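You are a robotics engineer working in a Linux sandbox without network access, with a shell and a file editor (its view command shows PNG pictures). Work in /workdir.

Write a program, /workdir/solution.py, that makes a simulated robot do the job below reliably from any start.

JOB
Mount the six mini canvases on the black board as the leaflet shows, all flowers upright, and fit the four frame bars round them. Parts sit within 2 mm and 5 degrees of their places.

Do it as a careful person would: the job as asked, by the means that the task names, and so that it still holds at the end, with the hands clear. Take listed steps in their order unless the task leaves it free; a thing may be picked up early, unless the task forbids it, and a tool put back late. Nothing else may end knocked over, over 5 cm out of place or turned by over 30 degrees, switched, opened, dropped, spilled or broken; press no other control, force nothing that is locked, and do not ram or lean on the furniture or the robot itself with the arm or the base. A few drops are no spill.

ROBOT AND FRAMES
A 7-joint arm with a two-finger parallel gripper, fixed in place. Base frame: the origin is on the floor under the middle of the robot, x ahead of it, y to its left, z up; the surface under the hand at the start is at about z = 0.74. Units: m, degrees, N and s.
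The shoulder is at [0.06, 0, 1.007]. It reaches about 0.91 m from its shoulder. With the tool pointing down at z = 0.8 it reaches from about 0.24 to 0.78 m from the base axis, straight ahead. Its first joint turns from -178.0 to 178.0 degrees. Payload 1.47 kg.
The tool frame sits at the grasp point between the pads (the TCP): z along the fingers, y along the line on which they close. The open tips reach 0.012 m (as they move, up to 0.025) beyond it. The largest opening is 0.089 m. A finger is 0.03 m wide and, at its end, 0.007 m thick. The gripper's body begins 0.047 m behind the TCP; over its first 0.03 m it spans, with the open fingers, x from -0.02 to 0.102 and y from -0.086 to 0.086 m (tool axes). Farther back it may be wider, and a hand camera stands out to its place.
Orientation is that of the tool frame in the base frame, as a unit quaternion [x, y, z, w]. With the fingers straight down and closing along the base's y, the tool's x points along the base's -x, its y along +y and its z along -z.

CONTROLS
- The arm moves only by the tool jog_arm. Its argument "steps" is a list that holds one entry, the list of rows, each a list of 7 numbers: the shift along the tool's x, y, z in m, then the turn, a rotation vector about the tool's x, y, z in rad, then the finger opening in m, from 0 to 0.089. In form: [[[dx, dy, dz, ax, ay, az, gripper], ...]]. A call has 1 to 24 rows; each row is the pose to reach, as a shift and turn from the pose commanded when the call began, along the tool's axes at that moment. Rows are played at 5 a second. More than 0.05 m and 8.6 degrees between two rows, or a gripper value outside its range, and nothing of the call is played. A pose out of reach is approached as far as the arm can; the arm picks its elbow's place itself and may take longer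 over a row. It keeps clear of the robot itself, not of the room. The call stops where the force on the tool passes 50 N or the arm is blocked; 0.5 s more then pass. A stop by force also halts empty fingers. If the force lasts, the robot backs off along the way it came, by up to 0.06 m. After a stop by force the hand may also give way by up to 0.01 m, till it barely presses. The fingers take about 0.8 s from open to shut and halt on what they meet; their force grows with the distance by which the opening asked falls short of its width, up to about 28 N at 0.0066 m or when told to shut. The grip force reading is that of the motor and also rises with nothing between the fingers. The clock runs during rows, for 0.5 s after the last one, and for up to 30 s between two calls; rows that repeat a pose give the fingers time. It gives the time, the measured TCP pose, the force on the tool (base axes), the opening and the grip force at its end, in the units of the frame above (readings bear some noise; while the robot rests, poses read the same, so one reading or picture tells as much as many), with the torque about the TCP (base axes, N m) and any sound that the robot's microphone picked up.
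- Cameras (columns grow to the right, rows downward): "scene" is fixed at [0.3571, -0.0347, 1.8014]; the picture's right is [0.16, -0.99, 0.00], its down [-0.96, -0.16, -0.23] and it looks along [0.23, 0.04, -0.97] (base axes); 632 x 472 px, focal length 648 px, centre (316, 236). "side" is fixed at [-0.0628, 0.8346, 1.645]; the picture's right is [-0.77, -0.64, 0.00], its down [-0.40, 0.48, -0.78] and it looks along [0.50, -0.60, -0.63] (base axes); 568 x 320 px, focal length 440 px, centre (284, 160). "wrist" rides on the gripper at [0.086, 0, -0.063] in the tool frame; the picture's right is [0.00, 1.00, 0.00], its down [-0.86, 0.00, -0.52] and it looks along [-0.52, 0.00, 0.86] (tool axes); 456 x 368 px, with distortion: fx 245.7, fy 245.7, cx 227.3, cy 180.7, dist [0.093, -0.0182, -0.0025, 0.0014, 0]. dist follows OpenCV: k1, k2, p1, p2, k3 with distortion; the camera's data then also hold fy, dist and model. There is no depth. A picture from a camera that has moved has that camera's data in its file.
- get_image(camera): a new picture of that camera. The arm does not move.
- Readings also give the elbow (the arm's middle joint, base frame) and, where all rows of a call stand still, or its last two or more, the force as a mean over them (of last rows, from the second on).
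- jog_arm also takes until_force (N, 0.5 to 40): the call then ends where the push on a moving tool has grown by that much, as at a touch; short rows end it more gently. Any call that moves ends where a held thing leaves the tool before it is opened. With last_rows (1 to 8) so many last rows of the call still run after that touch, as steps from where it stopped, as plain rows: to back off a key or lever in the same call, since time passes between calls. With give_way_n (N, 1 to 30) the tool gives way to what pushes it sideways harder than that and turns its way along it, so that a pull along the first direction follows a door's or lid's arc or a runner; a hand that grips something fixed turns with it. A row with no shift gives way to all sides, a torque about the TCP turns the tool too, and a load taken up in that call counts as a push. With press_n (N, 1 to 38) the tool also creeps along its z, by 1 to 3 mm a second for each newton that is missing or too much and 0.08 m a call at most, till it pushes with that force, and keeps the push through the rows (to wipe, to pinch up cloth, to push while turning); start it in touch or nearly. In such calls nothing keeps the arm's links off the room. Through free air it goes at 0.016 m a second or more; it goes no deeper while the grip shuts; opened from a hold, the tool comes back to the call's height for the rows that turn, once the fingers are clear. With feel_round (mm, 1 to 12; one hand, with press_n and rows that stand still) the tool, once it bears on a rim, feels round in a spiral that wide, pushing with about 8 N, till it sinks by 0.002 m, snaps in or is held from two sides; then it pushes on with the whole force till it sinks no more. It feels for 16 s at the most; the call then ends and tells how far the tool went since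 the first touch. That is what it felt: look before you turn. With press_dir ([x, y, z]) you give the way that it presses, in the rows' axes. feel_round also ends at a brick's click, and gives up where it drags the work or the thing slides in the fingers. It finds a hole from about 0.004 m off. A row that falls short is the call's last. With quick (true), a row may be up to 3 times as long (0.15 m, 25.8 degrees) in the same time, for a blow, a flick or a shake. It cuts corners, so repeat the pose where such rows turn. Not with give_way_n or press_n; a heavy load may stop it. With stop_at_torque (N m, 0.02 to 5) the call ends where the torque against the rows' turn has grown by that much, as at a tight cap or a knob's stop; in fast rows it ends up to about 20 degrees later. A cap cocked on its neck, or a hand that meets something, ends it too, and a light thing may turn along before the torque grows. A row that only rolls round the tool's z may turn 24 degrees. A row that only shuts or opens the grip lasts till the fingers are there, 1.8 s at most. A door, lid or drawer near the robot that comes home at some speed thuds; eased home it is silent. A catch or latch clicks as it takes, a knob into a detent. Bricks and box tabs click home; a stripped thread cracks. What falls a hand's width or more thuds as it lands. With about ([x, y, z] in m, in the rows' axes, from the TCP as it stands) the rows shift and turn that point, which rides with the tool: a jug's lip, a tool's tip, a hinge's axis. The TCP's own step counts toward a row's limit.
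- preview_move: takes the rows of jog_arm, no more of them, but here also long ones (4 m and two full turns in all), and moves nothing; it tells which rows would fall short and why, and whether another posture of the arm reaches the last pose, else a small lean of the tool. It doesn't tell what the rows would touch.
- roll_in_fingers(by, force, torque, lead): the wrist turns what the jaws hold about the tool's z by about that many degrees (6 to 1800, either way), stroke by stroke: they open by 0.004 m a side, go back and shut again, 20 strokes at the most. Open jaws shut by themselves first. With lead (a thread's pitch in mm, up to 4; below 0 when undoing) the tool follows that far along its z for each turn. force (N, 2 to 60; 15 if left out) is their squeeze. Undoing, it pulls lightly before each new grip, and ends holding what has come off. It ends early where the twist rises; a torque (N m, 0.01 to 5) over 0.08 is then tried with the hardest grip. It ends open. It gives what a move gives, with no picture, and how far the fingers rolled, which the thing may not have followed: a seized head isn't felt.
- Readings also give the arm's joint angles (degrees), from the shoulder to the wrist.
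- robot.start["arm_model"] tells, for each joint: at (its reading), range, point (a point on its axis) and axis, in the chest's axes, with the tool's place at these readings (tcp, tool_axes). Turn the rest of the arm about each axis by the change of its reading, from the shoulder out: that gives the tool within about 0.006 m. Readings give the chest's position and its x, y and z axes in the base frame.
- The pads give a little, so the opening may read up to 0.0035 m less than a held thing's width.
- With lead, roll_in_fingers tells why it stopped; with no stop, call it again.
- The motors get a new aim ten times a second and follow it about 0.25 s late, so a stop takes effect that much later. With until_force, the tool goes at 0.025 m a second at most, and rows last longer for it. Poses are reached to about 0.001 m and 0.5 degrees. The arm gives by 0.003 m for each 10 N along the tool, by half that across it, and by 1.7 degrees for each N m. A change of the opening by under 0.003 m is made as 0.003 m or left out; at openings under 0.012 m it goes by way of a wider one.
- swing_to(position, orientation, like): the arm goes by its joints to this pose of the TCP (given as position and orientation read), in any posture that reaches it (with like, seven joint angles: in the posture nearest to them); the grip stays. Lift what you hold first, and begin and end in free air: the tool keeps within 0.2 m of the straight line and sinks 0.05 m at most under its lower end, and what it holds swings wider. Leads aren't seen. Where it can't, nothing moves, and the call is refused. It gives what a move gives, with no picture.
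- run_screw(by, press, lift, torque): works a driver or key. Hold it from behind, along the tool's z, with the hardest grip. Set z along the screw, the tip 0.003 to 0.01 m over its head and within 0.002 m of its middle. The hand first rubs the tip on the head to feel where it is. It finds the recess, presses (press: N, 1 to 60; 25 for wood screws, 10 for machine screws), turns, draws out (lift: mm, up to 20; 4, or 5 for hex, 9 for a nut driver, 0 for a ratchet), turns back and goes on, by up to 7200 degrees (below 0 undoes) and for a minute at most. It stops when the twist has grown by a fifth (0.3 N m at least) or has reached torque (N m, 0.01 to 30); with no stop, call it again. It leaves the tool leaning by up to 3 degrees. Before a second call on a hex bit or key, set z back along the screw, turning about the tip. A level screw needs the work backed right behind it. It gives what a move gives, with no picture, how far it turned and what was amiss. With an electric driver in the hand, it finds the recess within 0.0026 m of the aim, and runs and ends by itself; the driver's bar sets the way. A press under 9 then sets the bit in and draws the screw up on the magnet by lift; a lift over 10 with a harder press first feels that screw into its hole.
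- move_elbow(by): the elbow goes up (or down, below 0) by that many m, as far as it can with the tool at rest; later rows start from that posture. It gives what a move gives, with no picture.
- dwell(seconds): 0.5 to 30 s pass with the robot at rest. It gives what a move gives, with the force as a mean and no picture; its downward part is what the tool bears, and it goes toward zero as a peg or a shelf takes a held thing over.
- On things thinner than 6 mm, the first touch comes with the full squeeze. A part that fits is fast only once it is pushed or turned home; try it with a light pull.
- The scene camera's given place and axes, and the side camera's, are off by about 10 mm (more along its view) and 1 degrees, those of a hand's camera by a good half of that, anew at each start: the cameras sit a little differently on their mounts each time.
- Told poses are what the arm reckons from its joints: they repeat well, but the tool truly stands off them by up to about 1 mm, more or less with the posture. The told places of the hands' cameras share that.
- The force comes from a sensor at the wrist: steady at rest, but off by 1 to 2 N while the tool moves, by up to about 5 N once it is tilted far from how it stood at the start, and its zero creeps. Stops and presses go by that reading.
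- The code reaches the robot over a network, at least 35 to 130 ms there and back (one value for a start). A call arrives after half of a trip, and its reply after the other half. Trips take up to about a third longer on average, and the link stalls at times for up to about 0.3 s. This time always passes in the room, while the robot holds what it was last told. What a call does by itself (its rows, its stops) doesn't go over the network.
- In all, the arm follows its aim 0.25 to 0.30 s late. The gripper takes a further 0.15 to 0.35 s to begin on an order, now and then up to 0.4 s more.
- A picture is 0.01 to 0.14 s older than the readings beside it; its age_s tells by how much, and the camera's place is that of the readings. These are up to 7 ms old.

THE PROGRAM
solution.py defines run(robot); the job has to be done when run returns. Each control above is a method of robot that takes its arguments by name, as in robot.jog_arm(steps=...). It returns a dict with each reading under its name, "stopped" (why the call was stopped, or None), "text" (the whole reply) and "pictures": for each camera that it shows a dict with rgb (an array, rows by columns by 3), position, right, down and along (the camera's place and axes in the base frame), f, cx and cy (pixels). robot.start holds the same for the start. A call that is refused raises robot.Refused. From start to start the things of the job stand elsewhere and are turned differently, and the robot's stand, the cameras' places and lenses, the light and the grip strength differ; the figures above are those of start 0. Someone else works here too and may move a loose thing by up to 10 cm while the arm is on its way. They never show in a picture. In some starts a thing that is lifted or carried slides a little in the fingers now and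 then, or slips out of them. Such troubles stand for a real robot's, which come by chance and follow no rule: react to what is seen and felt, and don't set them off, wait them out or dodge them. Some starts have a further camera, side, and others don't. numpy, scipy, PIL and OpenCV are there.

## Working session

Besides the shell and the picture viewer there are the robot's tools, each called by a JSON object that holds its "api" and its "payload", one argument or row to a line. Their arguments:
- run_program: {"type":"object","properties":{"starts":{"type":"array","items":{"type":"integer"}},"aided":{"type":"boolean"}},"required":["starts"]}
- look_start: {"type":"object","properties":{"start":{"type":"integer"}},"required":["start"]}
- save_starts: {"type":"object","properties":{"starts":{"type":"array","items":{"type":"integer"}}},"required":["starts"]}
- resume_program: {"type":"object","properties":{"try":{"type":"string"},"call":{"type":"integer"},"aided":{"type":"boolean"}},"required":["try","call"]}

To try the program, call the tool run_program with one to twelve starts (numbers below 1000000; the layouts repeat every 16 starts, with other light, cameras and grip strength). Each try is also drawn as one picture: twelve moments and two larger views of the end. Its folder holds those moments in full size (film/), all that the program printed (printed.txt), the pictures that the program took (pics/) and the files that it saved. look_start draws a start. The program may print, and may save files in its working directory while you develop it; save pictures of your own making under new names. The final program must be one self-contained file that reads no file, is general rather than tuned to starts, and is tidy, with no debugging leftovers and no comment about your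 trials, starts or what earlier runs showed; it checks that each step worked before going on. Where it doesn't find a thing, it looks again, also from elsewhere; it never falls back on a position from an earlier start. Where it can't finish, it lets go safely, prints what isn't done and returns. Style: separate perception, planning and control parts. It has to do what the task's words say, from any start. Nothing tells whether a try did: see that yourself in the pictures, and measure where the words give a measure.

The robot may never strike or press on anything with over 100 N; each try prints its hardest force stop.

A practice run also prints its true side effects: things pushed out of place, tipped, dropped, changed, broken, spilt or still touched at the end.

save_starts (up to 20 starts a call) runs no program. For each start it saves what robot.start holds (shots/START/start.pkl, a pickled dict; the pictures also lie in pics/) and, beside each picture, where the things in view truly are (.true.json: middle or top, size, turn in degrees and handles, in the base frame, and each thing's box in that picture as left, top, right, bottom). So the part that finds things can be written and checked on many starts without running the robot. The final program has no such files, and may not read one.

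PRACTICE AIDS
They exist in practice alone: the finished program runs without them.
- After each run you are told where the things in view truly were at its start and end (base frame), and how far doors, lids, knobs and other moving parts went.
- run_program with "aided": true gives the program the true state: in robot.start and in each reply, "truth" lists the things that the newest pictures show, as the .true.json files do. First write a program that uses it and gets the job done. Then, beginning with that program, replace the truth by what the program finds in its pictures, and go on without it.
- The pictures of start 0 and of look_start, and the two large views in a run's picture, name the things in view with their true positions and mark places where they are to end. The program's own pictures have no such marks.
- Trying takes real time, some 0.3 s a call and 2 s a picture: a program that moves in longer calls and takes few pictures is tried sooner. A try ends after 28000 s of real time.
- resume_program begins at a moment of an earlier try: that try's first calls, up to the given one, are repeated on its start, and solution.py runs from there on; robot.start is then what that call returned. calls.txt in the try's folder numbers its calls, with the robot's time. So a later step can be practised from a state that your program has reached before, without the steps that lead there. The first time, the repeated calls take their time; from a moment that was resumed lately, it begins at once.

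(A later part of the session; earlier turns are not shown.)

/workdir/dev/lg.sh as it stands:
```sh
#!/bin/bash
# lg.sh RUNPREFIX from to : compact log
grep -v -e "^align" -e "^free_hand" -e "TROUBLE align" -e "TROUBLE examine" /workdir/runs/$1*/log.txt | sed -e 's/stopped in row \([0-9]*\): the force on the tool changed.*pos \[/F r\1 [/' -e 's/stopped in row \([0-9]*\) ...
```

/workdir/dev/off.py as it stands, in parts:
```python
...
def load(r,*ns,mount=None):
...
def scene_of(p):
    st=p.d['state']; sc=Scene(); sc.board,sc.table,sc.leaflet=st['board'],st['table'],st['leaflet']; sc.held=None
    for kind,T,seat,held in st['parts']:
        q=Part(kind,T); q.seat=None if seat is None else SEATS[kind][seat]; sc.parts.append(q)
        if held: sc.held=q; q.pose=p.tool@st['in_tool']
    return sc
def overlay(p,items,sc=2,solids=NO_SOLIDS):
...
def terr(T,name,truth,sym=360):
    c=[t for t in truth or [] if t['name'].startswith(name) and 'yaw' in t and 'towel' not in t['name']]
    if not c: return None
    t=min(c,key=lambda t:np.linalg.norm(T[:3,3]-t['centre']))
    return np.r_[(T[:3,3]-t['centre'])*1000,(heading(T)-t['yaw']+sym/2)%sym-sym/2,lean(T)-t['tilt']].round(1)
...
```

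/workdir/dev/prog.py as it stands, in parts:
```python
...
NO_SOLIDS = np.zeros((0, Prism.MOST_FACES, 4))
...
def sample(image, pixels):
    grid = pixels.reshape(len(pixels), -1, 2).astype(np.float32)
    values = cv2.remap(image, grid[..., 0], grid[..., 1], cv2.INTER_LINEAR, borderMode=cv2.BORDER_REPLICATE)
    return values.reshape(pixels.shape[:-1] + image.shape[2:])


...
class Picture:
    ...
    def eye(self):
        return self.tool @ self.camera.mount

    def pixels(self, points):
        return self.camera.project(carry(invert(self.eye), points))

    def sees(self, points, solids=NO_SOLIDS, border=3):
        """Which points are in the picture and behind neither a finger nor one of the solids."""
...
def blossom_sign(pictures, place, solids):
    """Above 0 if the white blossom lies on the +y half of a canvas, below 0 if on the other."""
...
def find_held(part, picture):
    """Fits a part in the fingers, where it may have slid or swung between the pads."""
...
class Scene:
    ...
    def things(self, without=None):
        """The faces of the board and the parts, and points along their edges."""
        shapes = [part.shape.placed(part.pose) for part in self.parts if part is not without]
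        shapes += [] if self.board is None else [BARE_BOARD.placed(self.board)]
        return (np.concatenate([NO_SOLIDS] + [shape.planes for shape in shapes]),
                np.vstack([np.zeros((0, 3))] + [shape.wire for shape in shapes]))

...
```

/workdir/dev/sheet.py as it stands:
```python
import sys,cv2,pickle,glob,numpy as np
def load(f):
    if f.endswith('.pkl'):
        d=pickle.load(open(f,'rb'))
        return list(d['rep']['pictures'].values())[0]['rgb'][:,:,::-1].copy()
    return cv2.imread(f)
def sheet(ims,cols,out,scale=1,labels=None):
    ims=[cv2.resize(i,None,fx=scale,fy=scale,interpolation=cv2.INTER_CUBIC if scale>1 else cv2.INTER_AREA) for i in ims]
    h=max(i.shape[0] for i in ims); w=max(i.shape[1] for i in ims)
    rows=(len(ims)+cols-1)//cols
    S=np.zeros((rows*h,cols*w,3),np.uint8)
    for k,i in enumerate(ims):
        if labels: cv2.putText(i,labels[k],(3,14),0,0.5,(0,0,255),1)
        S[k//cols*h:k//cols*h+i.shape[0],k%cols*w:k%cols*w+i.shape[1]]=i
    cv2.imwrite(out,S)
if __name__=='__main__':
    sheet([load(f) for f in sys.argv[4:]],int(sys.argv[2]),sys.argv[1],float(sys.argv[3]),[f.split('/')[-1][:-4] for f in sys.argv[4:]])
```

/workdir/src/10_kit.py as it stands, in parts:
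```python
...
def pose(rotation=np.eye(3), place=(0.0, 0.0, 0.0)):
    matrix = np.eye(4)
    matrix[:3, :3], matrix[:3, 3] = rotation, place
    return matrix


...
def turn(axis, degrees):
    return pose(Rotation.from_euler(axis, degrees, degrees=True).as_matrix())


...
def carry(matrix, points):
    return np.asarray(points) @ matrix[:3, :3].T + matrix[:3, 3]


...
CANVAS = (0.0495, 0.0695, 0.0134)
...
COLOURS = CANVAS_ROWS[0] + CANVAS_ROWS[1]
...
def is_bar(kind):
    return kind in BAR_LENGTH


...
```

{"api": "run_program", "payload": {
  "starts": [2,3,4,5,6,7,10,14],
  "aided": true
}}

```text
start 2: the program ran to its end; ended at 591 s after 402 calls; force stops 0; side effects: none; picture: runs/013_start2/film.png
truly, at the start (base frame, m): backing board middle [0.619, -0.007, 0.753], turned -91.0 degrees; blue mini canvas middle [0.657, 0.28, 0.753], turned -88.0 degrees; teal mini canvas middle [0.559, 0.197, 0.753], turned 94.0 degrees; green mini canvas middle [0.654, 0.36, 0.753], turned -90.0 degrees; yellow mini canvas middle [0.557, 0.277, 0.753], turned -88.0 degrees; orange mini canvas middle [0.481, 0.353, 0.751], turned -60.0 degrees; pink mini canvas middle [0.659, 0.2, 0.753], turned 94.0 degrees; long frame bar middle [0.597, -0.186, 0.761], turned -179.0 degrees; short frame bar middle [0.597, -0.236, 0.761], turned -179.0 degrees; long frame bar middle [0.598, -0.286, 0.761], turned 1.0 degrees; short frame bar middle [0.599, -0.336, 0.761], turned 1.0 degrees; mini canvas board middle [0.607, 0.279, 0.743], turned -88.0 degrees; yellow towel middle [0.585, 0.536, 0.762], its own corners [[0.529, 0.581, 0.741], [0.491, 0.496, 0.768], [0.517, 0.469, 0.741], [0.724, 0.474, 0.743]], 28% lying open
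truly, at the end (base frame, m): backing board middle [0.618, -0.006, 0.753], turned -91.0 degrees; blue mini canvas middle [0.663, 0.059, 0.765], turned -91.0 degrees; teal mini canvas middle [0.662, -0.007, 0.765], turned -91.0 degrees; green mini canvas middle [0.66, -0.073, 0.765], turned -91.0 degrees; yellow mini canvas middle [0.574, -0.071, 0.765], turned -92.0 degrees; orange mini canvas middle [0.576, -0.005, 0.765], turned -91.0 degrees; pink mini canvas middle [0.577, 0.061, 0.765], turned -91.0 degrees; long frame bar middle [0.717, -0.009, 0.769], turned -91.0 degrees; short frame bar middle [0.616, -0.117, 0.769], turned 178.0 degrees; long frame bar middle [0.52, -0.004, 0.769], turned 89.0 degrees; short frame bar middle [0.622, 0.105, 0.769], turned -1.0 degrees; frame bar board middle [0.598, -0.261, 0.743], turned -89.0 degrees; float frame leaflet middle [0.871, -0.005, 0.873], turned -93.0 degrees; mini canvas board middle [0.607, 0.279, 0.743], turned -88.0 degrees
Trying again: the fingers did not close on the short frame bar.
Done: the six canvases and the four frame bars sit in their places.
pics 92 cpu 79

start 3: the program ran to its end; ended at 619 s after 429 calls; force stops 0; side effects: none; picture: runs/013_start3/film.png
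truly, at the start (base frame, m): backing board middle [0.513, -0.045, 0.753], turned 17.0 degrees; blue mini canvas middle [0.655, 0.24, 0.753], turned -90.0 degrees; teal mini canvas middle [0.547, 0.141, 0.753], turned 106.0 degrees; green mini canvas middle [0.655, 0.32, 0.753], turned -92.0 degrees; yellow mini canvas middle [0.555, 0.24, 0.753], turned -90.0 degrees; orange mini canvas middle [0.537, 0.325, 0.753], turned -149.0 degrees; pink mini canvas middle [0.707, 0.143, 0.752], turned -163.0 degrees; long frame bar middle [0.602, -0.246, 0.761], turned 173.0 degrees; short frame bar middle [0.596, -0.296, 0.761], turned 173.0 degrees; long frame bar middle [0.59, -0.346, 0.761], turned -7.0 degrees; short frame bar middle [0.628, -0.409, 0.761], turned 11.0 degrees; yellow towel middle [0.585, 0.486, 0.762], its own corners [[0.529, 0.53, 0.741], [0.491, 0.446, 0.768], [0.517, 0.419, 0.741], [0.725, 0.424, 0.743]], 28% lying open; mini canvas board middle [0.605, 0.24, 0.743], turned -90.0 degrees
truly, at the end (base frame, m): backing board middle [0.513, -0.044, 0.753], turned 17.0 degrees; blue mini canvas middle [0.588, -0.067, 0.765], turned -163.0 degrees; teal mini canvas middle [0.526, -0.086, 0.765], turned -163.0 degrees; green mini canvas middle [0.462, -0.104, 0.765], turned -163.0 degrees; yellow mini canvas middle [0.437, -0.022, 0.765], turned -164.0 degrees; orange mini canvas middle [0.501, -0.003, 0.765], turned -163.0 degrees; pink mini canvas middle [0.563, 0.016, 0.765], turned -164.0 degrees; long frame bar middle [0.541, -0.138, 0.769], turned -163.0 degrees; short frame bar middle [0.406, -0.076, 0.769], turned 106.0 degrees; long frame bar middle [0.484, 0.05, 0.769], turned 17.0 degrees; short frame bar middle [0.619, -0.013,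 0.769], turned -73.0 degrees; frame bar board middle [0.593, -0.321, 0.743], turned -97.0 degrees; float frame leaflet middle [0.89, -0.039, 0.873], turned -89.0 degrees; mini canvas board middle [0.605, 0.24, 0.743], turned -90.0 degrees
Trying again: the arm fell short (stopped in row 5: the held thing left the tool).
Done: the six canvases and the four frame bars sit in their places.
pics 94 cpu 61

start 4: the program ran to its end; ended at 590 s after 390 calls; force stops 0; side effects: none; picture: runs/013_start4/film.png
truly, at the start (base frame, m): backing board middle [0.526, 0.022, 0.753], turned -1.0 degrees; blue mini canvas middle [0.655, 0.29, 0.753], turned -90.0 degrees; teal mini canvas middle [0.543, 0.197, 0.753], turned 114.0 degrees; green mini canvas middle [0.616, 0.384, 0.753], turned 112.0 degrees; yellow mini canvas middle [0.555, 0.29, 0.753], turned -90.0 degrees; orange mini canvas middle [0.463, 0.361, 0.747], turned -150.0 degrees; pink mini canvas middle [0.704, 0.2, 0.753], turned -9.0 degrees; long frame bar middle [0.605, -0.172, 0.761], turned 176.0 degrees; short frame bar middle [0.563, -0.224, 0.761], turned -1.0 degrees; long frame bar middle [0.599, -0.272, 0.761], turned -4.0 degrees; short frame bar middle [0.596, -0.322, 0.761], turned -4.0 degrees; mini canvas board middle [0.605, 0.29, 0.743], turned -90.0 degrees
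truly, at the end (base frame, m): backing board middle [0.525, 0.021, 0.753], turned -1.0 degrees; blue mini canvas middle [0.46, 0.065, 0.765], turned -1.0 degrees; teal mini canvas middle [0.526, 0.064, 0.765], turned -1.0 degrees; green mini canvas middle [0.592, 0.063, 0.765], turned -1.0 degrees; yellow mini canvas middle [0.591, -0.024, 0.765], turned -1.0 degrees; orange mini canvas middle [0.524, -0.022, 0.765], turned -1.0 degrees; pink mini canvas middle [0.458, -0.021, 0.765], turned -1.0 degrees; long frame bar middle [0.524, -0.077, 0.769], turned 179.0 degrees; short frame bar middle [0.415, 0.024, 0.769], turned 89.0 degrees; long frame bar middle [0.528, 0.119, 0.769], turned -1.0 degrees; short frame bar middle [0.637, 0.019, 0.769], turned -91.0 degrees; frame bar board middle [0.6, -0.247, 0.743], turned -94.0 degrees; float frame leaflet middle [0.869, 0.037, 0.873], turned -88.0 degrees; mini canvas board middle [0.605, 0.29, 0.743], turned -90.0 degrees
Done: the six canvases and the four frame bars sit in their places.
pics 85 cpu 62

start 5: the program ran to its end; ended at 577 s after 413 calls; force stops 0; side effects: none; picture: runs/013_start5/film.png
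truly, at the start (base frame, m): backing board middle [0.608, 0.002, 0.753], turned -92.0 degrees; blue mini canvas middle [0.655, 0.29, 0.753], turned -90.0 degrees; teal mini canvas middle [0.548, 0.19, 0.753], turned -100.0 degrees; green mini canvas middle [0.655, 0.37, 0.753], turned -92.0 degrees; yellow mini canvas middle [0.464, 0.344, 0.747], turned -175.0 degrees; orange mini canvas middle [0.551, 0.353, 0.753], turned -89.0 degrees; pink mini canvas middle [0.672, 0.18, 0.753], turned -115.0 degrees; long frame bar middle [0.6, -0.191, 0.761], turned 175.0 degrees; short frame bar middle [0.595, -0.24, 0.761], turned 175.0 degrees; long frame bar middle [0.591, -0.29, 0.761], turned -5.0 degrees; short frame bar middle [0.629, -0.347, 0.761], turned -16.0 degrees; mini canvas board middle [0.605, 0.29, 0.743], turned -90.0 degrees
truly, at the end (base frame, m): backing board middle [0.608, 0.002, 0.753], turned -92.0 degrees; blue mini canvas middle [0.653, 0.067, 0.765], turned -92.0 degrees; teal mini canvas middle [0.65, 0.001, 0.765], turned -91.0 degrees; green mini canvas middle [0.649, -0.065, 0.765], turned -91.0 degrees; yellow mini canvas middle [0.562, -0.062, 0.765], turned -92.0 degrees; orange mini canvas middle [0.565, 0.004, 0.765], turned -92.0 degrees; pink mini canvas middle [0.566, 0.07, 0.765], turned -92.0 degrees; long frame bar middle [0.706, 0.0, 0.769], turned -92.0 degrees; short frame bar middle [0.605, -0.109, 0.769], turned 178.0 degrees; long frame bar middle [0.51, 0.005, 0.769], turned 89.0 degrees; short frame bar middle [0.612, 0.113, 0.769], turned -1.0 degrees; frame bar board middle [0.593, -0.265, 0.743], turned -95.0 degrees; float frame leaflet middle [0.883, 0.028, 0.873], turned -86.0 degrees; mini canvas board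 middle [0.605, 0.29, 0.743], turned -90.0 degrees
Trying again: the yellow canvas is no longer where it was.
Done: the six canvases and the four frame bars sit in their places.
pics 99 cpu 70

start 6: the program ran to its end; ended at 576 s after 374 calls; force stops 0; side effects: none; picture: runs/013_start6/film.png
truly, at the start (base frame, m): backing board middle [0.678, -0.053, 0.753], turned -91.0 degrees; blue mini canvas middle [0.689, 0.21, 0.753], turned -171.0 degrees; teal mini canvas middle [0.555, 0.136, 0.753], turned 130.0 degrees; green mini canvas middle [0.712, 0.315, 0.753], turned -95.0 degrees; yellow mini canvas middle [0.583, 0.231, 0.753], turned 82.0 degrees; orange mini canvas middle [0.612, 0.32, 0.753], turned 85.0 degrees; pink mini canvas middle [0.762, 0.119, 0.751], turned 70.0 degrees; long frame bar middle [0.643, -0.254, 0.761], turned -173.0 degrees; short frame bar middle [0.675, -0.287, 0.761], turned -173.0 degrees; long frame bar middle [0.655, -0.353, 0.761], turned 7.0 degrees; short frame bar middle [0.661, -0.403, 0.761], turned 7.0 degrees; frame bar board middle [0.652, -0.328, 0.743], turned -83.0 degrees; red painting t-shirt middle [0.606, -0.578, 0.775], its own corners (two of the hem, then the upper outer ends) [[0.547, -0.603, 0.741], [0.597, -0.556, 0.741], [0.712, -0.589, 0.741], [0.631, -0.618, 0.741]], the middle of its top edge [0.622, -0.6, 0.817], 17% lying open
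truly, at the end (base frame, m): backing board middle [0.678, -0.053, 0.753], turned -91.0 degrees; blue mini canvas middle [0.722, 0.012, 0.765], turned -91.0 degrees; teal mini canvas middle [0.72, -0.054, 0.765], turned -91.0 degrees; green mini canvas middle [0.719, -0.12, 0.765], turned -91.0 degrees; yellow mini canvas middle [0.633, -0.118, 0.765], turned -91.0 degrees; orange mini canvas middle [0.635, -0.052, 0.765], turned -91.0 degrees; pink mini canvas middle [0.636, 0.014, 0.765], turned -91.0 degrees; long frame bar middle [0.579, -0.051, 0.769], turned 89.0 degrees; short frame bar middle [0.675, -0.165, 0.769], turned 179.0 degrees; long frame bar middle [0.776, -0.055, 0.769], turned -91.0 degrees; short frame bar middle [0.681, 0.058, 0.769], turned -1.0 degrees; frame bar board middle [0.652, -0.328, 0.743], turned -83.0 degrees; float frame leaflet middle [0.932, -0.012, 0.873], turned -90.0 degrees; mini canvas board middle [0.658, 0.237, 0.743], turned -93.0 degrees
Done: the six canvases and the four frame bars sit in their places.
pics 88 cpu 65

start 7: the program ran to its end; ended at 602 s after 414 calls; force stops 0; side effects: none; picture: runs/013_start7/film.png
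truly, at the start (base frame, m): backing board middle [0.658, 0.004, 0.753], turned 86.0 degrees; blue mini canvas middle [0.655, 0.29, 0.753], turned -90.0 degrees; teal mini canvas middle [0.55, 0.184, 0.753], turned -51.0 degrees; green mini canvas middle [0.655, 0.37, 0.753], turned -92.0 degrees; yellow mini canvas middle [0.555, 0.29, 0.753], turned -90.0 degrees; orange mini canvas middle [0.555, 0.37, 0.753], turned 88.0 degrees; pink mini canvas middle [0.661, 0.18, 0.753], turned 104.0 degrees; long frame bar middle [0.594, -0.176, 0.761], turned 179.0 degrees; short frame bar middle [0.593, -0.226, 0.761], turned 179.0 degrees; long frame bar middle [0.592, -0.276, 0.761], turned -1.0 degrees; short frame bar middle [0.591, -0.326, 0.761], turned -1.0 degrees; frame bar board middle [0.593, -0.251, 0.743], turned -91.0 degrees
truly, at the end (base frame, m): backing board middle [0.657, 0.002, 0.753], turned 87.0 degrees; blue mini canvas middle [0.705, 0.066, 0.765], turned -93.0 degrees; teal mini canvas middle [0.7, 0.0, 0.765], turned -93.0 degrees; green mini canvas middle [0.697, -0.066, 0.765], turned -93.0 degrees; yellow mini canvas middle [0.61, -0.061, 0.765], turned -94.0 degrees; orange mini canvas middle [0.614, 0.005, 0.765], turned -93.0 degrees; pink mini canvas middle [0.618, 0.071, 0.765], turned -93.0 degrees; long frame bar middle [0.559, 0.007, 0.769], turned 87.0 degrees; short frame bar middle [0.651, -0.109, 0.769], turned 177.0 degrees; long frame bar middle [0.755, -0.004, 0.769], turned -93.0 degrees; short frame bar middle [0.664, 0.113, 0.769], turned -3.0 degrees; frame bar board middle [0.592, -0.251, 0.743], turned -91.0 degrees; float frame leaflet middle [0.894, 0.026, 0.873], turned -88.0 degrees; mini canvas board middle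 [0.605, 0.29, 0.743], turned -90.0 degrees
Trying again: the robot refused a call (row 1 steps farther than a row can; nothing moved).
Done: the six canvases and the four frame bars sit in their places.
pics 89 cpu 62

start 10: the program ran to its end; ended at 592 s after 402 calls; force stops 0; side effects: none; picture: runs/013_start10/film.png
truly, at the start (base frame, m): backing board middle [0.68, 0.004, 0.753], turned -177.0 degrees; blue mini canvas middle [0.705, 0.29, 0.753], turned -90.0 degrees; teal mini canvas middle [0.585, 0.201, 0.753], turned -158.0 degrees; green mini canvas middle [0.705, 0.37, 0.753], turned -92.0 degrees; yellow mini canvas middle [0.613, 0.301, 0.753], turned 83.0 degrees; orange mini canvas middle [0.558, 0.384, 0.753], turned 179.0 degrees; pink mini canvas middle [0.662, 0.205, 0.753], turned -5.0 degrees; long frame bar middle [0.659, -0.189, 0.761], turned 179.0 degrees; short frame bar middle [0.658, -0.239, 0.761], turned 179.0 degrees; long frame bar middle [0.657, -0.289, 0.761], turned -1.0 degrees; short frame bar middle [0.657, -0.339, 0.761], turned -1.0 degrees; mini canvas board middle [0.655, 0.29, 0.743], turned -90.0 degrees
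truly, at the end (base frame, m): backing board middle [0.654, 0.004, 0.753], turned -176.0 degrees; blue mini canvas middle [0.723, -0.034, 0.765], turned -176.0 degrees; teal mini canvas middle [0.658, -0.039, 0.765], turned -176.0 degrees; green mini canvas middle [0.592, -0.044, 0.765], turned -176.0 degrees; yellow mini canvas middle [0.585, 0.042, 0.765], turned -176.0 degrees; orange mini canvas middle [0.651, 0.047, 0.765], turned -177.0 degrees; pink mini canvas middle [0.717, 0.051, 0.765], turned -176.0 degrees; long frame bar middle [0.662, -0.094, 0.769], turned -176.0 degrees; short frame bar middle [0.544, -0.004, 0.769], turned 94.0 degrees; long frame bar middle [0.647, 0.101, 0.769], turned 4.0 degrees; short frame bar middle [0.765, 0.012, 0.769], turned -86.0 degrees; frame bar board middle [0.658, -0.264, 0.743], turned -91.0 degrees; float frame leaflet middle [0.932, -0.04, 0.873], turned -94.0 degrees; mini canvas board middle [0.655, 0.29, 0.743], turned -90.0 degrees
Done: the six canvases and the four frame bars sit in their places.
pics 91 cpu 98

start 14: the program ran to its end; ended at 784 s after 550 calls; force stops 0; side effects: none; picture: runs/013_start14/film.png
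truly, at the start (base frame, m): backing board middle [0.582, 0.101, 0.753], turned 168.0 degrees; blue mini canvas middle [0.708, 0.383, 0.753], turned -90.0 degrees; teal mini canvas middle [0.577, 0.296, 0.753], turned -83.0 degrees; green mini canvas middle [0.708, 0.463, 0.753], turned -92.0 degrees; yellow mini canvas middle [0.608, 0.383, 0.753], turned -90.0 degrees; orange mini canvas middle [0.572, 0.467, 0.753], turned -22.0 degrees; pink mini canvas middle [0.709, 0.303, 0.753], turned 92.0 degrees; long frame bar middle [0.646, -0.08, 0.761], turned -177.0 degrees; short frame bar middle [0.668, -0.129, 0.761], turned 7.0 degrees; long frame bar middle [0.651, -0.18, 0.761], turned 3.0 degrees; short frame bar middle [0.654, -0.23, 0.761], turned 3.0 degrees; mini canvas board middle [0.658, 0.383, 0.743], turned -90.0 degrees
truly, at the end (base frame, m): backing board middle [0.581, 0.101, 0.753], turned 168.0 degrees; blue mini canvas middle [0.525, 0.157, 0.765], turned -12.0 degrees; teal mini canvas middle [0.59, 0.143, 0.765], turned -12.0 degrees; green mini canvas middle [0.654, 0.13, 0.765], turned -12.0 degrees; yellow mini canvas middle [0.636, 0.045, 0.765], turned -12.0 degrees; orange mini canvas middle [0.572, 0.059, 0.765], turned -12.0 degrees; pink mini canvas middle [0.507, 0.073, 0.765], turned -12.0 degrees; long frame bar middle [0.561, 0.005, 0.769], turned 168.0 degrees; short frame bar middle [0.473, 0.124, 0.769], turned 78.0 degrees; long frame bar middle [0.602, 0.198, 0.769], turned -12.0 degrees; short frame bar middle [0.69, 0.079, 0.769], turned -102.0 degrees; frame bar board middle [0.65, -0.155, 0.743], turned -87.0 degrees; float frame leaflet middle [0.94, 0.109, 0.873], turned -91.0 degrees; mini canvas board middle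 [0.658, 0.383, 0.743], turned -90.0 degrees
Trying again: the blue canvas was not found.
Trying again: the blue canvas was not found.
Done: the six canvases and the four frame bars sit in their places.
pics 175 cpu 150
```

```bash
cd /workdir; ls runs/013_start2 | grep -v pkl; echo; dev/lg.sh 013_start14 0 95 | grep -v -e held -e 'board sup' | head -90
```

```text
calls.txt
film
film.png
log.txt
pics
printed.txt
solution.py

swing from [ 48. -0. 3. 102. 0. 78. -130.]
calibrate call 2 pic 2
 -> True (582.1 100.8 753.4 y-12.2 t0.2) [ 0.1 -0.2 0.4 -0.2 0.2] [ 82.03 -1.52 -55.23] leaflet (851.3 13.0 740.0 y-91.0 t0.0)
survey call 14 pic 8
 -> (581.9 101.4 753.6 y-12.1 t0.1) leaflet (851.3 13.0 740.0 y-91.0 t0.0) 
 teal(576.4 295.5 752.5 y-83.1 t1.2) s0.94 [-0.6 -0.5 -0.5 -0.1 1.2] 
 pink(699.0 312.1 752.5 y1.0 t3.8) s0.67 [-10. 9.1 -0.5 -91. 3.8] 
 orange(572.8 465.7 753.2 y-22.4 t0.5) s0.97 [ 0.8 -1.3 0.2 -0.4 0.5] 
 yellow(608.5 381.9 753.2 y-90.1 t0.3) s0.97 [ 0.5 -1.1 0.2 -0.1 0.3] 
 long(645.0 -80.1 759.7 y-176.9 t0.1) s0.90 [-1. -0.1 -1.3 0.1 0.1] 
 long(650.7 -180.0 759.3 y3.1 t0.1) s0.98 [-0.3 0. -1.7 0.1 0.1] 
 short(668.4 -128.9 759.4 y6.9 t0.2) s0.99 [ 0.4 0.1 -1.6 -0.1 0.2] 
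 short(653.6 -229.9 759.3 y3.1 t0.1) s1.00 [-0.4 0.1 -1.7 0.1 0.1]
swing from [-148. 34. 146. 151. -43. 24. 32.]
inspect call 30 pic 15 blue
survey call 30 pic 15 0.6
 -> (582.3 101.5 754.7 y-12.1 t0.2) leaflet (851.3 13.0 740.0 y-91.0 t0.0) 
 teal(576.5 295.4 753.4 y-83.1 t1.8) s0.87 [-0.5 -0.6 0.4 -0.1 1.8] 
 pink(699.0 312.1 752.5 y1.0 t3.8) s0.67 [-10. 9.1 -0.5 -91. 3.8] 
 orange(572.8 466.5 752.4 y-22.3 t1.4) s0.97 [ 0.8 -0.5 -0.6 -0.3 1.4] 
 yellow(608.6 381.9 754.0 y-89.9 t0.9) s0.96 [ 0.6 -1.1 1. 0.1 0.9] 
 long(644.8 -79.9 760.9 y-176.9 t0.3) s0.89 [-1.2 0.1 -0.1 0.1 0.3] 
 long(650.9 -179.7 760.0 y3.1 t0.1) s0.96 [-0.1 0.3 -1. 0.1 0.1] 
 short(669.4 -128.5 760.4 y7.0 t0.2) s0.97 [ 1.4 0.5 -0.6 -0. 0.2] 
 short(653.6 -229.8 759.7 y3.1 t0.1) s0.98 [-0.4 0.2 -1.3 0.1 0.1]
survey call 44 pic 22 0.44999999999999996
 -> (582.0 101.2 754.0 y-12.1 t0.3) leaflet (851.3 13.0 740.0 y-91.0 t0.0) 
 teal(576.5 295.4 753.4 y-83.1 t1.8) s0.87 [-0.5 -0.6 0.4 -0.1 1.8] 
 pink(699.0 312.1 752.5 y1.0 t3.8) s0.67 [-10. 9.1 -0.5 -91. 3.8] 
 orange(572.8 466.5 752.4 y-22.3 t1.4) s0.97 [ 0.8 -0.5 -0.6 -0.3 1.4] 
 yellow(608.6 381.9 754.0 y-89.9 t0.9) s0.96 [ 0.6 -1.1 1. 0.1 0.9] 
 long(644.8 -79.9 760.9 y-176.9 t0.3) s0.89 [-1.2 0.1 -0.1 0.1 0.3] 
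 long(650.9 -179.7 760.0 y3.1 t0.1) s0.96 [-0.1 0.3 -1. 0.1 0.1] 
 short(669.4 -128.5 760.4 y7.0 t0.2) s0.97 [ 1.4 0.5 -0.6 -0. 0.2] 
 short(653.6 -229.8 759.7 y3.1 t0.1) s0.98 [-0.4 0.2 -1.3 0.1 0.1]
survey call 58 pic 29 0.6
 -> (581.7 102.0 754.3 y-12.1 t0.2) leaflet (851.3 13.0 740.0 y-91.0 t0.0) 
 teal(576.5 296.1 753.7 y-83.2 t0.9) s0.91 [-0.5 0.1 0.7 -0.2 0.9] 
 pink(699.0 312.1 752.5 y1.0 t3.8) s0.67 [-10. 9.1 -0.5 -91. 3.8] 
 orange(572.7 467.7 751.1 y-22.2 t1.2) s0.94 [ 0.7 0.7 -1.9 -0.2 1.2] 
 yellow(609.0 382.2 754.2 y-89.7 t2.5) s0.95 [ 1. -0.8 1.2 0.3 2.5] 
 long(645.1 -79.6 760.2 y-176.9 t0.2) s0.89 [-0.9 0.4 -0.8 0.1 0.2] 
 long(651.2 -179.8 760.7 y3.1 t0.1) s0.97 [ 0.2 0.2 -0.3 0.1 0.1] 
 short(668.9 -128.6 760.6 y6.8 t0.4) s0.93 [ 0.9 0.4 -0.4 -0.2 0.4] 
 short(653.9 -229.8 760.5 y3.1 t0.1) s0.99 [-0.1 0.2 -0.5 0.1 0.1]
survey call 72 pic 36 0.44999999999999996
 -> (582.0 101.8 753.9 y-12.1 t0.2) leaflet (851.3 13.0 740.0 y-91.0 t0.0) 
 teal(576.5 296.1 753.7 y-83.2 t0.9) s0.91 [-0.5 0.1 0.7 -0.2 0.9] 
 pink(699.0 312.1 752.5 y1.0 t3.8) s0.67 [-10. 9.1 -0.5 -91. 3.8] 
 orange(572.7 467.7 751.1 y-22.2 t1.2) s0.94 [ 0.7 0.7 -1.9 -0.2 1.2] 
 yellow(609.0 382.2 754.2 y-89.7 t2.5) s0.95 [ 1. -0.8 1.2 0.3 2.5] 
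 long(645.1 -79.6 760.2 y-176.9 t0.2) s0.89 [-0.9 0.4 -0.8 0.1 0.2] 
 long(651.2 -179.8 760.7 y3.1 t0.1) s0.97 [ 0.2 0.2 -0.3 0.1 0.1] 
 short(668.9 -128.6 760.6 y6.8 t0.4) s0.93 [ 0.9 0.4 -0.4 -0.2 0.4] 
 short(653.9 -229.8 760.5 y3.1 t0.1) s0.99 [-0.1 0.2 -0.5 0.1 0.1]
survey call 86 pic 43 0.6
 -> (581.9 102.0 754.2 y-12.1 t0.3) leaflet (851.3 13.0 740.0 y-91.0 t0.0) 
 teal(576.4 296.2 753.8 y-83.1 t0.8) s0.92 [-0.6 0.2 0.8 -0.1 0.8] 
 pink(699.0 312.1 752.5 y1.0 t3.8) s0.67 [-10. 9.1 -0.5 -91. 3.8] 
 orange(572.8 466.5 754.3 y-22.3 t0.8) s0.97 [ 0.8 -0.5 1.3 -0.3 0.8] 
 yellow(608.5 382.4 754.9 y-89.9 t1.0) s0.98 [ 0.5 -0.6 1.9 0.1 1. ] 
 long(645.2 -79.4 760.7 y-177.0 t0.4) s0.89 [-0.8 0.6 -0.3 0. 0.4] 
 long(651.6 -179.5 760.8 y3.1 t0.2) s0.97 [ 0.6 0.5 -0.2 0.1 0.2] 
 short(669.4 -128.3 760.8 y6.9 t0.6) s0.97 [ 1.4 0.7 -0.2 -0.1 0.6] 
 short(654.0 -229.6 760.4 y3.1 t0.1) s0.98 [ 0. 0.4 -0.6 0.1 0.1]
survey call 100 pic 50 0.44999999999999996
 -> (581.6 101.6 754.2 y-12.1 t0.2) leaflet (851.3 13.0 740.0 y-91.0 t0.0) 
 teal(576.4 296.2 753.8 y-83.1 t0.8) s0.92 [-0.6 0.2 0.8 -0.1 0.8] 
 pink(699.0 312.1 752.5 y1.0 t3.8) s0.67 [-10. 9.1 -0.5 -91. 3.8] 
 orange(572.8 466.5 754.3 y-22.3 t0.8) s0.97 [ 0.8 -0.5 1.3 -0.3 0.8] 
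 yellow(608.5 382.4 754.9 y-89.9 t1.0) s0.98 [ 0.5 -0.6 1.9 0.1 1. ] 
 long(645.2 -79.4 760.7 y-177.0 t0.4) s0.89 [-0.8 0.6 -0.3 0. 0.4] 
 long(651.6 -179.5 760.8 y3.1 t0.2) s0.97 [ 0.6 0.5 -0.2 0.1 0.2] 
 short(669.4 -128.3 760.8 y6.9 t0.6) s0.97 [ 1.4 0.7 -0.2 -0.1 0.6] 
 short(654.0 -229.6 760.4 y3.1 t0.1) s0.98 [ 0. 0.4 -0.6 0.1 0.1]
 TROUBLE inspect the blue canvas was not found
inspect call 116 pic 57 blue
survey call 116 pic 57 0.6
 -> (581.8 101.9 754.1 y-12.1 t0.3) leaflet (851.3 13.0 740.0 y-91.0 t0.0) 
 teal(576.5 295.9 754.3 y-83.3 t0.8) s0.92 [-0.5 -0.1 1.3 -0.3 0.8] 
 pink(699.0 312.1 752.5 y1.0 t3.8) s0.67 [-10. 9.1 -0.5 -91. 3.8] 
 orange(572.6 466.3 753.8 y-22.2 t2.6) s0.94 [ 0.6 -0.7 0.8 -0.2 2.6] 
 yellow(608.5 381.8 756.1 y-89.8 t0.9) s0.94 [ 0.5 -1.2 3.1 0.2 0.9] 
 long(644.4 -79.4 760.6 y-176.9 t0.3) s0.89 [-1.6 0.6 -0.4 0.1 0.3] 
 long(651.8 -179.5 760.6 y3.1 t0.1) s0.97 [ 0.8 0.5 -0.4 0.1 0.1] 
 short(669.6 -128.2 760.7 y6.9 t0.5) s0.96 [ 1.6 0.8 -0.3 -0.1 0.5] 
 short(654.4 -229.6 760.2 y3.1 t0.1) s0.98 [ 0.4 0.4 -0.8 0.1 0.1]
survey call 130 pic 64 0.44999999999999996
 -> (582.0 101.8 754.4 y-12.1 t0.3) leaflet (851.3 13.0 740.0 y-91.0 t0.0) 
 teal(576.5 295.9 754.3 y-83.3 t0.8) s0.92 [-0.5 -0.1 1.3 -0.3 0.8] 
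```

```bash
cd /workdir; grep -B8 -A3 TROUBLE runs/013_start7/log.txt | cut -c1-200 | head -30; echo; grep -B5 -A12 TROUBLE runs/013_start2/log.txt | cut -c1-200 | head -30; grep -h swing runs/013_*/log.txt
```

```text
align call 112 pic 30 0.04
   held sup 1.00 [-0.36  0.17  0.71] [ 0.86 -0.01  0.13] [-0.2  1.3 -0.1  0.6 -0.3]
   board sup 0.88 [0.07 0.02 0.19] [0.18 0.02 0.1 ]
align call 114 pic 31 0.014
   held sup 1.00 [ 0.   -0.01  0.04] [-0.06  0.01  0.01] [-0.2  0.9  0.5 -0.   0.1]
   board sup 0.92 [-0.22  0.2   0.36] [-0.02  0.05 -0.04]
   held sup 1.00 [-0.07  0.01 -0.29] [ 0.19 -0.03 -0.06] [  -1.3    0.9    0.2 -179.6    0.1]
   board sup 0.87 [ 0.04 -0.34 -0.38] [-0.03 -0.1   0.18]
  TROUBLE align the robot refused a call (row 1 steps farther than a row can; nothing moved)
  TROUBLE insert the robot refused a call (row 1 steps farther than a row can; nothing moved)
free_hand call 120 pic 33
set_down call 122 pic 33
   stop 126 stopped in row 12: the force on the tool changed by as much as was asked; the commanded po [458.1  -0.4 768. ] [-0.4 -0.1  0.3]

   confirm short True [-0.1 -0.   0.5] [ 0.  -0.5 -0.3] [-0.6 -0.5  0.8  0.3  0.5]
inspect call 346 pic 77 short
examine call 346 pic 77 short
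  -> short(597.7 -336.4 760.7 y0.7 t0.2) s1.00 [-1.3 -0.4 -0.3 -0.3  0.2]
pick call 350 pic 79 short
  TROUBLE pick the fingers did not close on the short frame bar
free_hand call 357 pic 80
inspect call 359 pic 80 short
examine call 359 pic 80 short
examine call 363 pic 82 short
  -> short(621.3 -290.7 760.4 y1.3 t0.3) s0.99 [-0.7  0.3 -0.6  0.3  0.3]
pick call 367 pic 84 short
  -> short(621.2 -290.7 760.5 y1.3 t0.3) s0.99 [-0.8  0.3 -0.5  0.3  0.3] open 31.6 w 16.1 pitch 0 cost 0.0 j [-25.  45.  -2.  78.   1.  57. -28.]
insert call 377 pic 85
align call 377 pic 85 0.04
   held sup 0.94 [ 0.16  0.01 -1.25] [-0.01 -1.78 -0.17] [-0.4 -0.8  0.5 -0.6 -0. ]
   board sup 0.90 [ 0.17 -0.17  0.49] [-0.15 -0.06 -0.11]
   held sup 0.93 [-0.07 -0.03 -0.11] [-0.02 -0.    0.01] [-0.1 -0.4 -0.4 -0.6  0.2]
swing from [  65.  -34.  -30.  133.  -16.   77. -137.]
swing from [  48.   -0.    3.  102.    0.   78. -130.]
swing from [-148.   34.  146.  151.  -43.   24.   32.]
swing from [  52.  -17.    0.  126.    0.   71. -128.]
swing from [  41.    2.    2.  101.   -0.   78. -138.]
swing from [-146.   35.  144.  151.  -45.   25.   32.]
swing from [  72.  -35.  -39.  119.  -21.   89. -141.]
swing from [-141.   36.  140.  150.  -50.   27.   36.]
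swing from [-27. -33.  29. 152.  37.  22. -27.]
swing from [-150.   33.  148.  151.  -40.   24.   30.]
swing from [  48.  -14.  -13.  117.   -3.   76. -144.]
swing from [-37. -36.  39. 151.  49.  26. -35.]
swing from [-49.  -9.  -2. 124.  -0.  65. 129.]
swing from [-94. -46.  60. 115.  39.  92. 138.]
swing from [  89.   94. -124.  146.   95.   91.  -54.]
```

```bash
cd /workdir/dev; sed -i "s#^def rundir.*#def rundir(r): return f'/workdir/runs/{r}'#" off.py; python3 - <<'E'
from off import *
P=load('013_start14',8,9,13,14)+load('013_start7',31,32)
sheet([overlay(p,[],1) for p in P],3,'/workdir/view/a.png')
for p in P[4:]:
    sc=scene_of(p); print(blossom_sign([p],find_held(sc.held,p).pose,NO_SOLIDS))
E
../dev/lg.sh 013_start14 96 130 | grep -v -e held -e 'board sup' | grep -v '^ [a-z]*(' | head -40
```

```text
-0.0049438477
-0.25616747
inspect call 202 pic 99 blue
survey call 202 pic 99 0.6
 -> (581.9 101.8 754.5 y-12.2 t0.2) leaflet (851.3 13.0 740.0 y-91.0 t0.0) 
examine call 216 pic 106 blue
examine call 220 pic 108 blue
 -> blue(708.9 381.7 754.0 y-89.9 t0.5) s0.94 [ 0.9 -1.3 1. 0.1 0.5]
pick call 224 pic 110 blue
 -> blue(708.9 382.3 754.0 y-90.0 t0.7) s0.94 [ 0.9 -0.7 1. -0. 0.7] open 65.5 w 50.1 pitch 16 cost 2.1 j [ 33. 58. -0. 60. -11. 48. 39.]
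insert call 234 pic 111
 stop 245 F r8 [525.4 149.7 788.5] [-0.4 0. 0.6]
 at release [ 0.12 -0.15 0.96] F [-1.7 -0.3 5. ]
 confirm blue True [ 0.1 -0.1 0.4] [ 0. -0.4 0.4] [ 0.5 -0.9 0.4 0.3 0.4]
inspect call 250 pic 114 teal
examine call 250 pic 114 teal
 -> teal(576.7 294.6 753.3 y-83.3 t0.5) s0.98 [-0.3 -1.4 0.3 -0.3 0.5]
pick call 254 pic 116 teal
 -> teal(576.8 294.9 753.6 y-83.2 t0.5) s0.98 [-0.2 -1.1 0.6 -0.2 0.5] open 65.5 w 50.1 pitch 1 cost 0.0 j [ 9. 39. 24. 96. -19. 49. 34.]
insert call 265 pic 117
 stop 276 F r8 [591.2 142.1 785.1] [-0.4 0.2 0.7]
 at release [0.36 0.87 1.27] F [-1.7 -0.4 4.2]
 confirm teal True [0.4 0.2 1.1] [-0. -0.5 -0.1] [-0.2 -0.2 0.7 -0.2 0.5]
inspect call 281 pic 120 green
examine call 281 pic 120 green
 -> green(708.7 461.9 754.0 y-91.9 t0.5) s0.93 [ 0.7 -1.1 1. 0.1 0.5]
pick call 285 pic 122 green
 -> green(708.7 462.3 754.1 y-92.2 t0.5) s0.93 [ 0.7 -0.7 1.1 -0.2 0.5] open 65.5 w 50.1 pitch 24 cost 4.8 j [ 39. 70. 0. 40. -20. 52. 51.]
insert call 295 pic 123
 at release [ 0.43 -0.03 1.06] F [-0.5 -0.1 4. ]
 confirm green True [-0.4 -0.5 -0.1] [-0.4 -0.5 0.1] [-0.4 -0.9 0. 0.1 0.6]
inspect call 311 pic 126 pink
examine call 311 pic 126 pink
 -> pink(708.8 301.8 753.7 y91.8 t0.4) s0.89 [-0.2 -1.2 0.7 -0.2 0.4]
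pick call 315 pic 128 pink
 -> pink(708.9 302.2 753.6 y91.9 t0.7) s0.89 [-0.1 -0.8 0.6 -0.1 0.7] open 65.5 w 50.1 pitch 8 cost 0.5 j [ 18. 56. 14. 65. -18. 54. 33.]
insert call 329 pic 129
 stop 340 F r8 [509.2 76.1 787.2] [-0.6 -0.1 0.4]
 at release [0.56 0.11 1.49] F [-2. -0.6 4.1]
 confirm pink True [0.5 0.3 0.9] [ 0.1 -0.1 -0.1] [-0.2 -0.3 1. -0.2 0.3]
```

View /workdir/view/a.png

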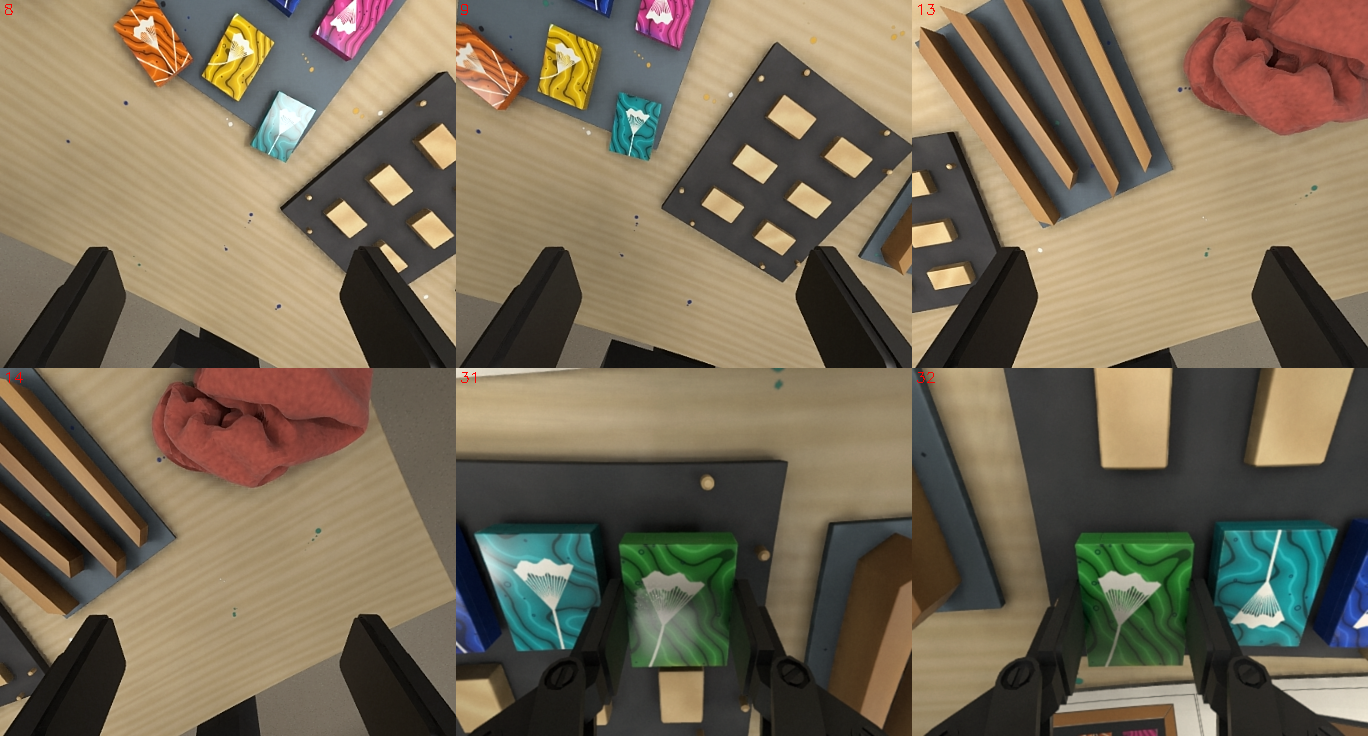

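```bash
cd /workdir/dev; cat > t7.py <<'E'
from off import *
import pickle
out=[]
xs=np.arange(-24,24.1,1)/1e3; ys=np.arange(34,-34.1,-1)/1e3
G=np.stack(np.broadcast_arrays(xs[None],ys[:,None],CANVAS[2]/2),-1)
for R in sorted(glob.glob('/workdir/runs/01[23]_*')):
    R=R.split('/')[-1]
    ns=[int(f.split('/')[-1][1:4]) for f in sorted(glob.glob(f'/workdir/runs/{R}/p*.pkl')) if 'calibrate' not in f][1:]
    for p in load(R,*ns[:110]):
        sc=scene_of(p)
        for q in sc.parts:
            if is_bar(q.kind): continue
            e=terr(q.pose,q.kind,p.truth)
            if e is None or abs(e[:3]).max()>2.5 or min(abs(e[3]),180-abs(e[3]))>3: continue
            T=q.pose@turn('z',180*(abs(e[3])>90)); pts=carry(T,G)
            seen=p.sees(pts[::4,::4].reshape(-1,3),sc.things(q)[0])
            if seen.mean()>.9: out.append((q.kind,sample(p.rgb,p.pixels(pts)),np.linalg.norm(p.eye[:3,3]-T[:3,3]),R,p.n))
pickle.dump(out,open('faces.pkl','wb')); print(len(out))
ims=[cv2.resize((np.mean([o[1] for o in out if o[0]==c and o[2]<.22],0).clip(0,1)*255).astype(np.uint8)[:,:,::-1],None,fx=4,fy=4,interpolation=cv2.INTER_NEAREST) for c in COLOURS]
sheet(ims,6,'/workdir/view/a.png')
E
python3 t7.py
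```

```text
1441
```

View /workdir/view/a.png

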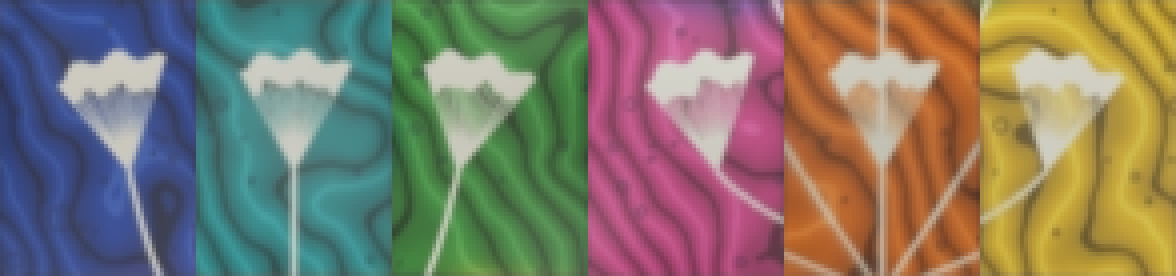

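```bash
cd /workdir/dev; cat > t8.py <<'E'
import pickle,numpy as np
D=pickle.load(open('faces.pkl','rb'))
def patch(im,x0,x1,y0,y1): return im[34-y1:34-y0+1,24+x0:24+x1+1].reshape(-1,3)
def old(im): p=patch(im,-9,9,9,17); return np.mean(p.min(1)/(p.max(1)+.05))
def w(p): return np.median(p.min(1))
def a(im): return w(patch(im,-7,7,14,18))-w(patch(im,-7,7,24,28))
def b(im): return w(patch(im,-7,7,14,18))-np.mean([w(patch(im,-7,7,24,28)),w(patch(im,-21,-18,12,18)),w(patch(im,18,21,12,18))])
def c(im): return w(patch(im,-7,7,14,18))-np.max([w(patch(im,-7,7,24,28)),np.mean([w(patch(im,-21,-18,12,18)),w(patch(im,18,21,12,18))])])
for f in (old,a,b,c):
    s=np.array([f(d[1])-f(d[1][::-1,::-1]) for d in D]); o=np.argsort(s)[:5]
    print(f.__name__,np.percentile(s,[0,.2,1,5,50]).round(3),[(D[i][0],D[i][3][4:],D[i][4]) for i in o])
    own=np.array([f(d[1]) for d in D]); oth=np.array([f(d[1][::-1,::-1]) for d in D]); print('   own',np.percentile(own,[0,1,5,50]).round(2),'other',np.percentile(oth,[0,1,50,99,100]).round(2))
E
python3 t8.py
```

```text
old [-0.027 -0.02   0.017  0.106  0.406] [('teal', 'start10', 25), ('teal', 'start10', 25), ('yellow', 'start10', 31), ('teal', 'start6', 81), ('pink', 'start10', 108)]
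   own [0.61 0.66 0.7  0.8 ] other [0.1  0.13 0.4  0.83 0.89]
a [-0.274 -0.104 -0.04   0.096  0.551] [('yellow', 'start10', 57), ('blue', 'start1', 113), ('blue', 'start1', 85), ('teal', 'start1', 92), ('blue', 'start2', 56)]
   own [-0.    0.06  0.16  0.55] other [-0.26 -0.16  0.    0.21  0.3 ]
b [-0.098  0.005  0.078  0.218  0.548] [('yellow', 'start10', 57), ('blue', 'start1', 113), ('pink', 'start1', 83), ('blue', 'start1', 85), ('teal', 'start1', 92)]
   own [0.01 0.14 0.26 0.54] other [-0.14 -0.1  -0.01  0.13  0.36]
c [-0.021 -0.006  0.042  0.148  0.549] [('yellow', 'start10', 57), ('teal', 'start1', 92), ('blue', 'start3', 59), ('yellow', 'start9', 113), ('pink', 'start10', 58)]
   own [-0.    0.06  0.16  0.52] other [-0.26 -0.18 -0.02  0.1   0.19]
```

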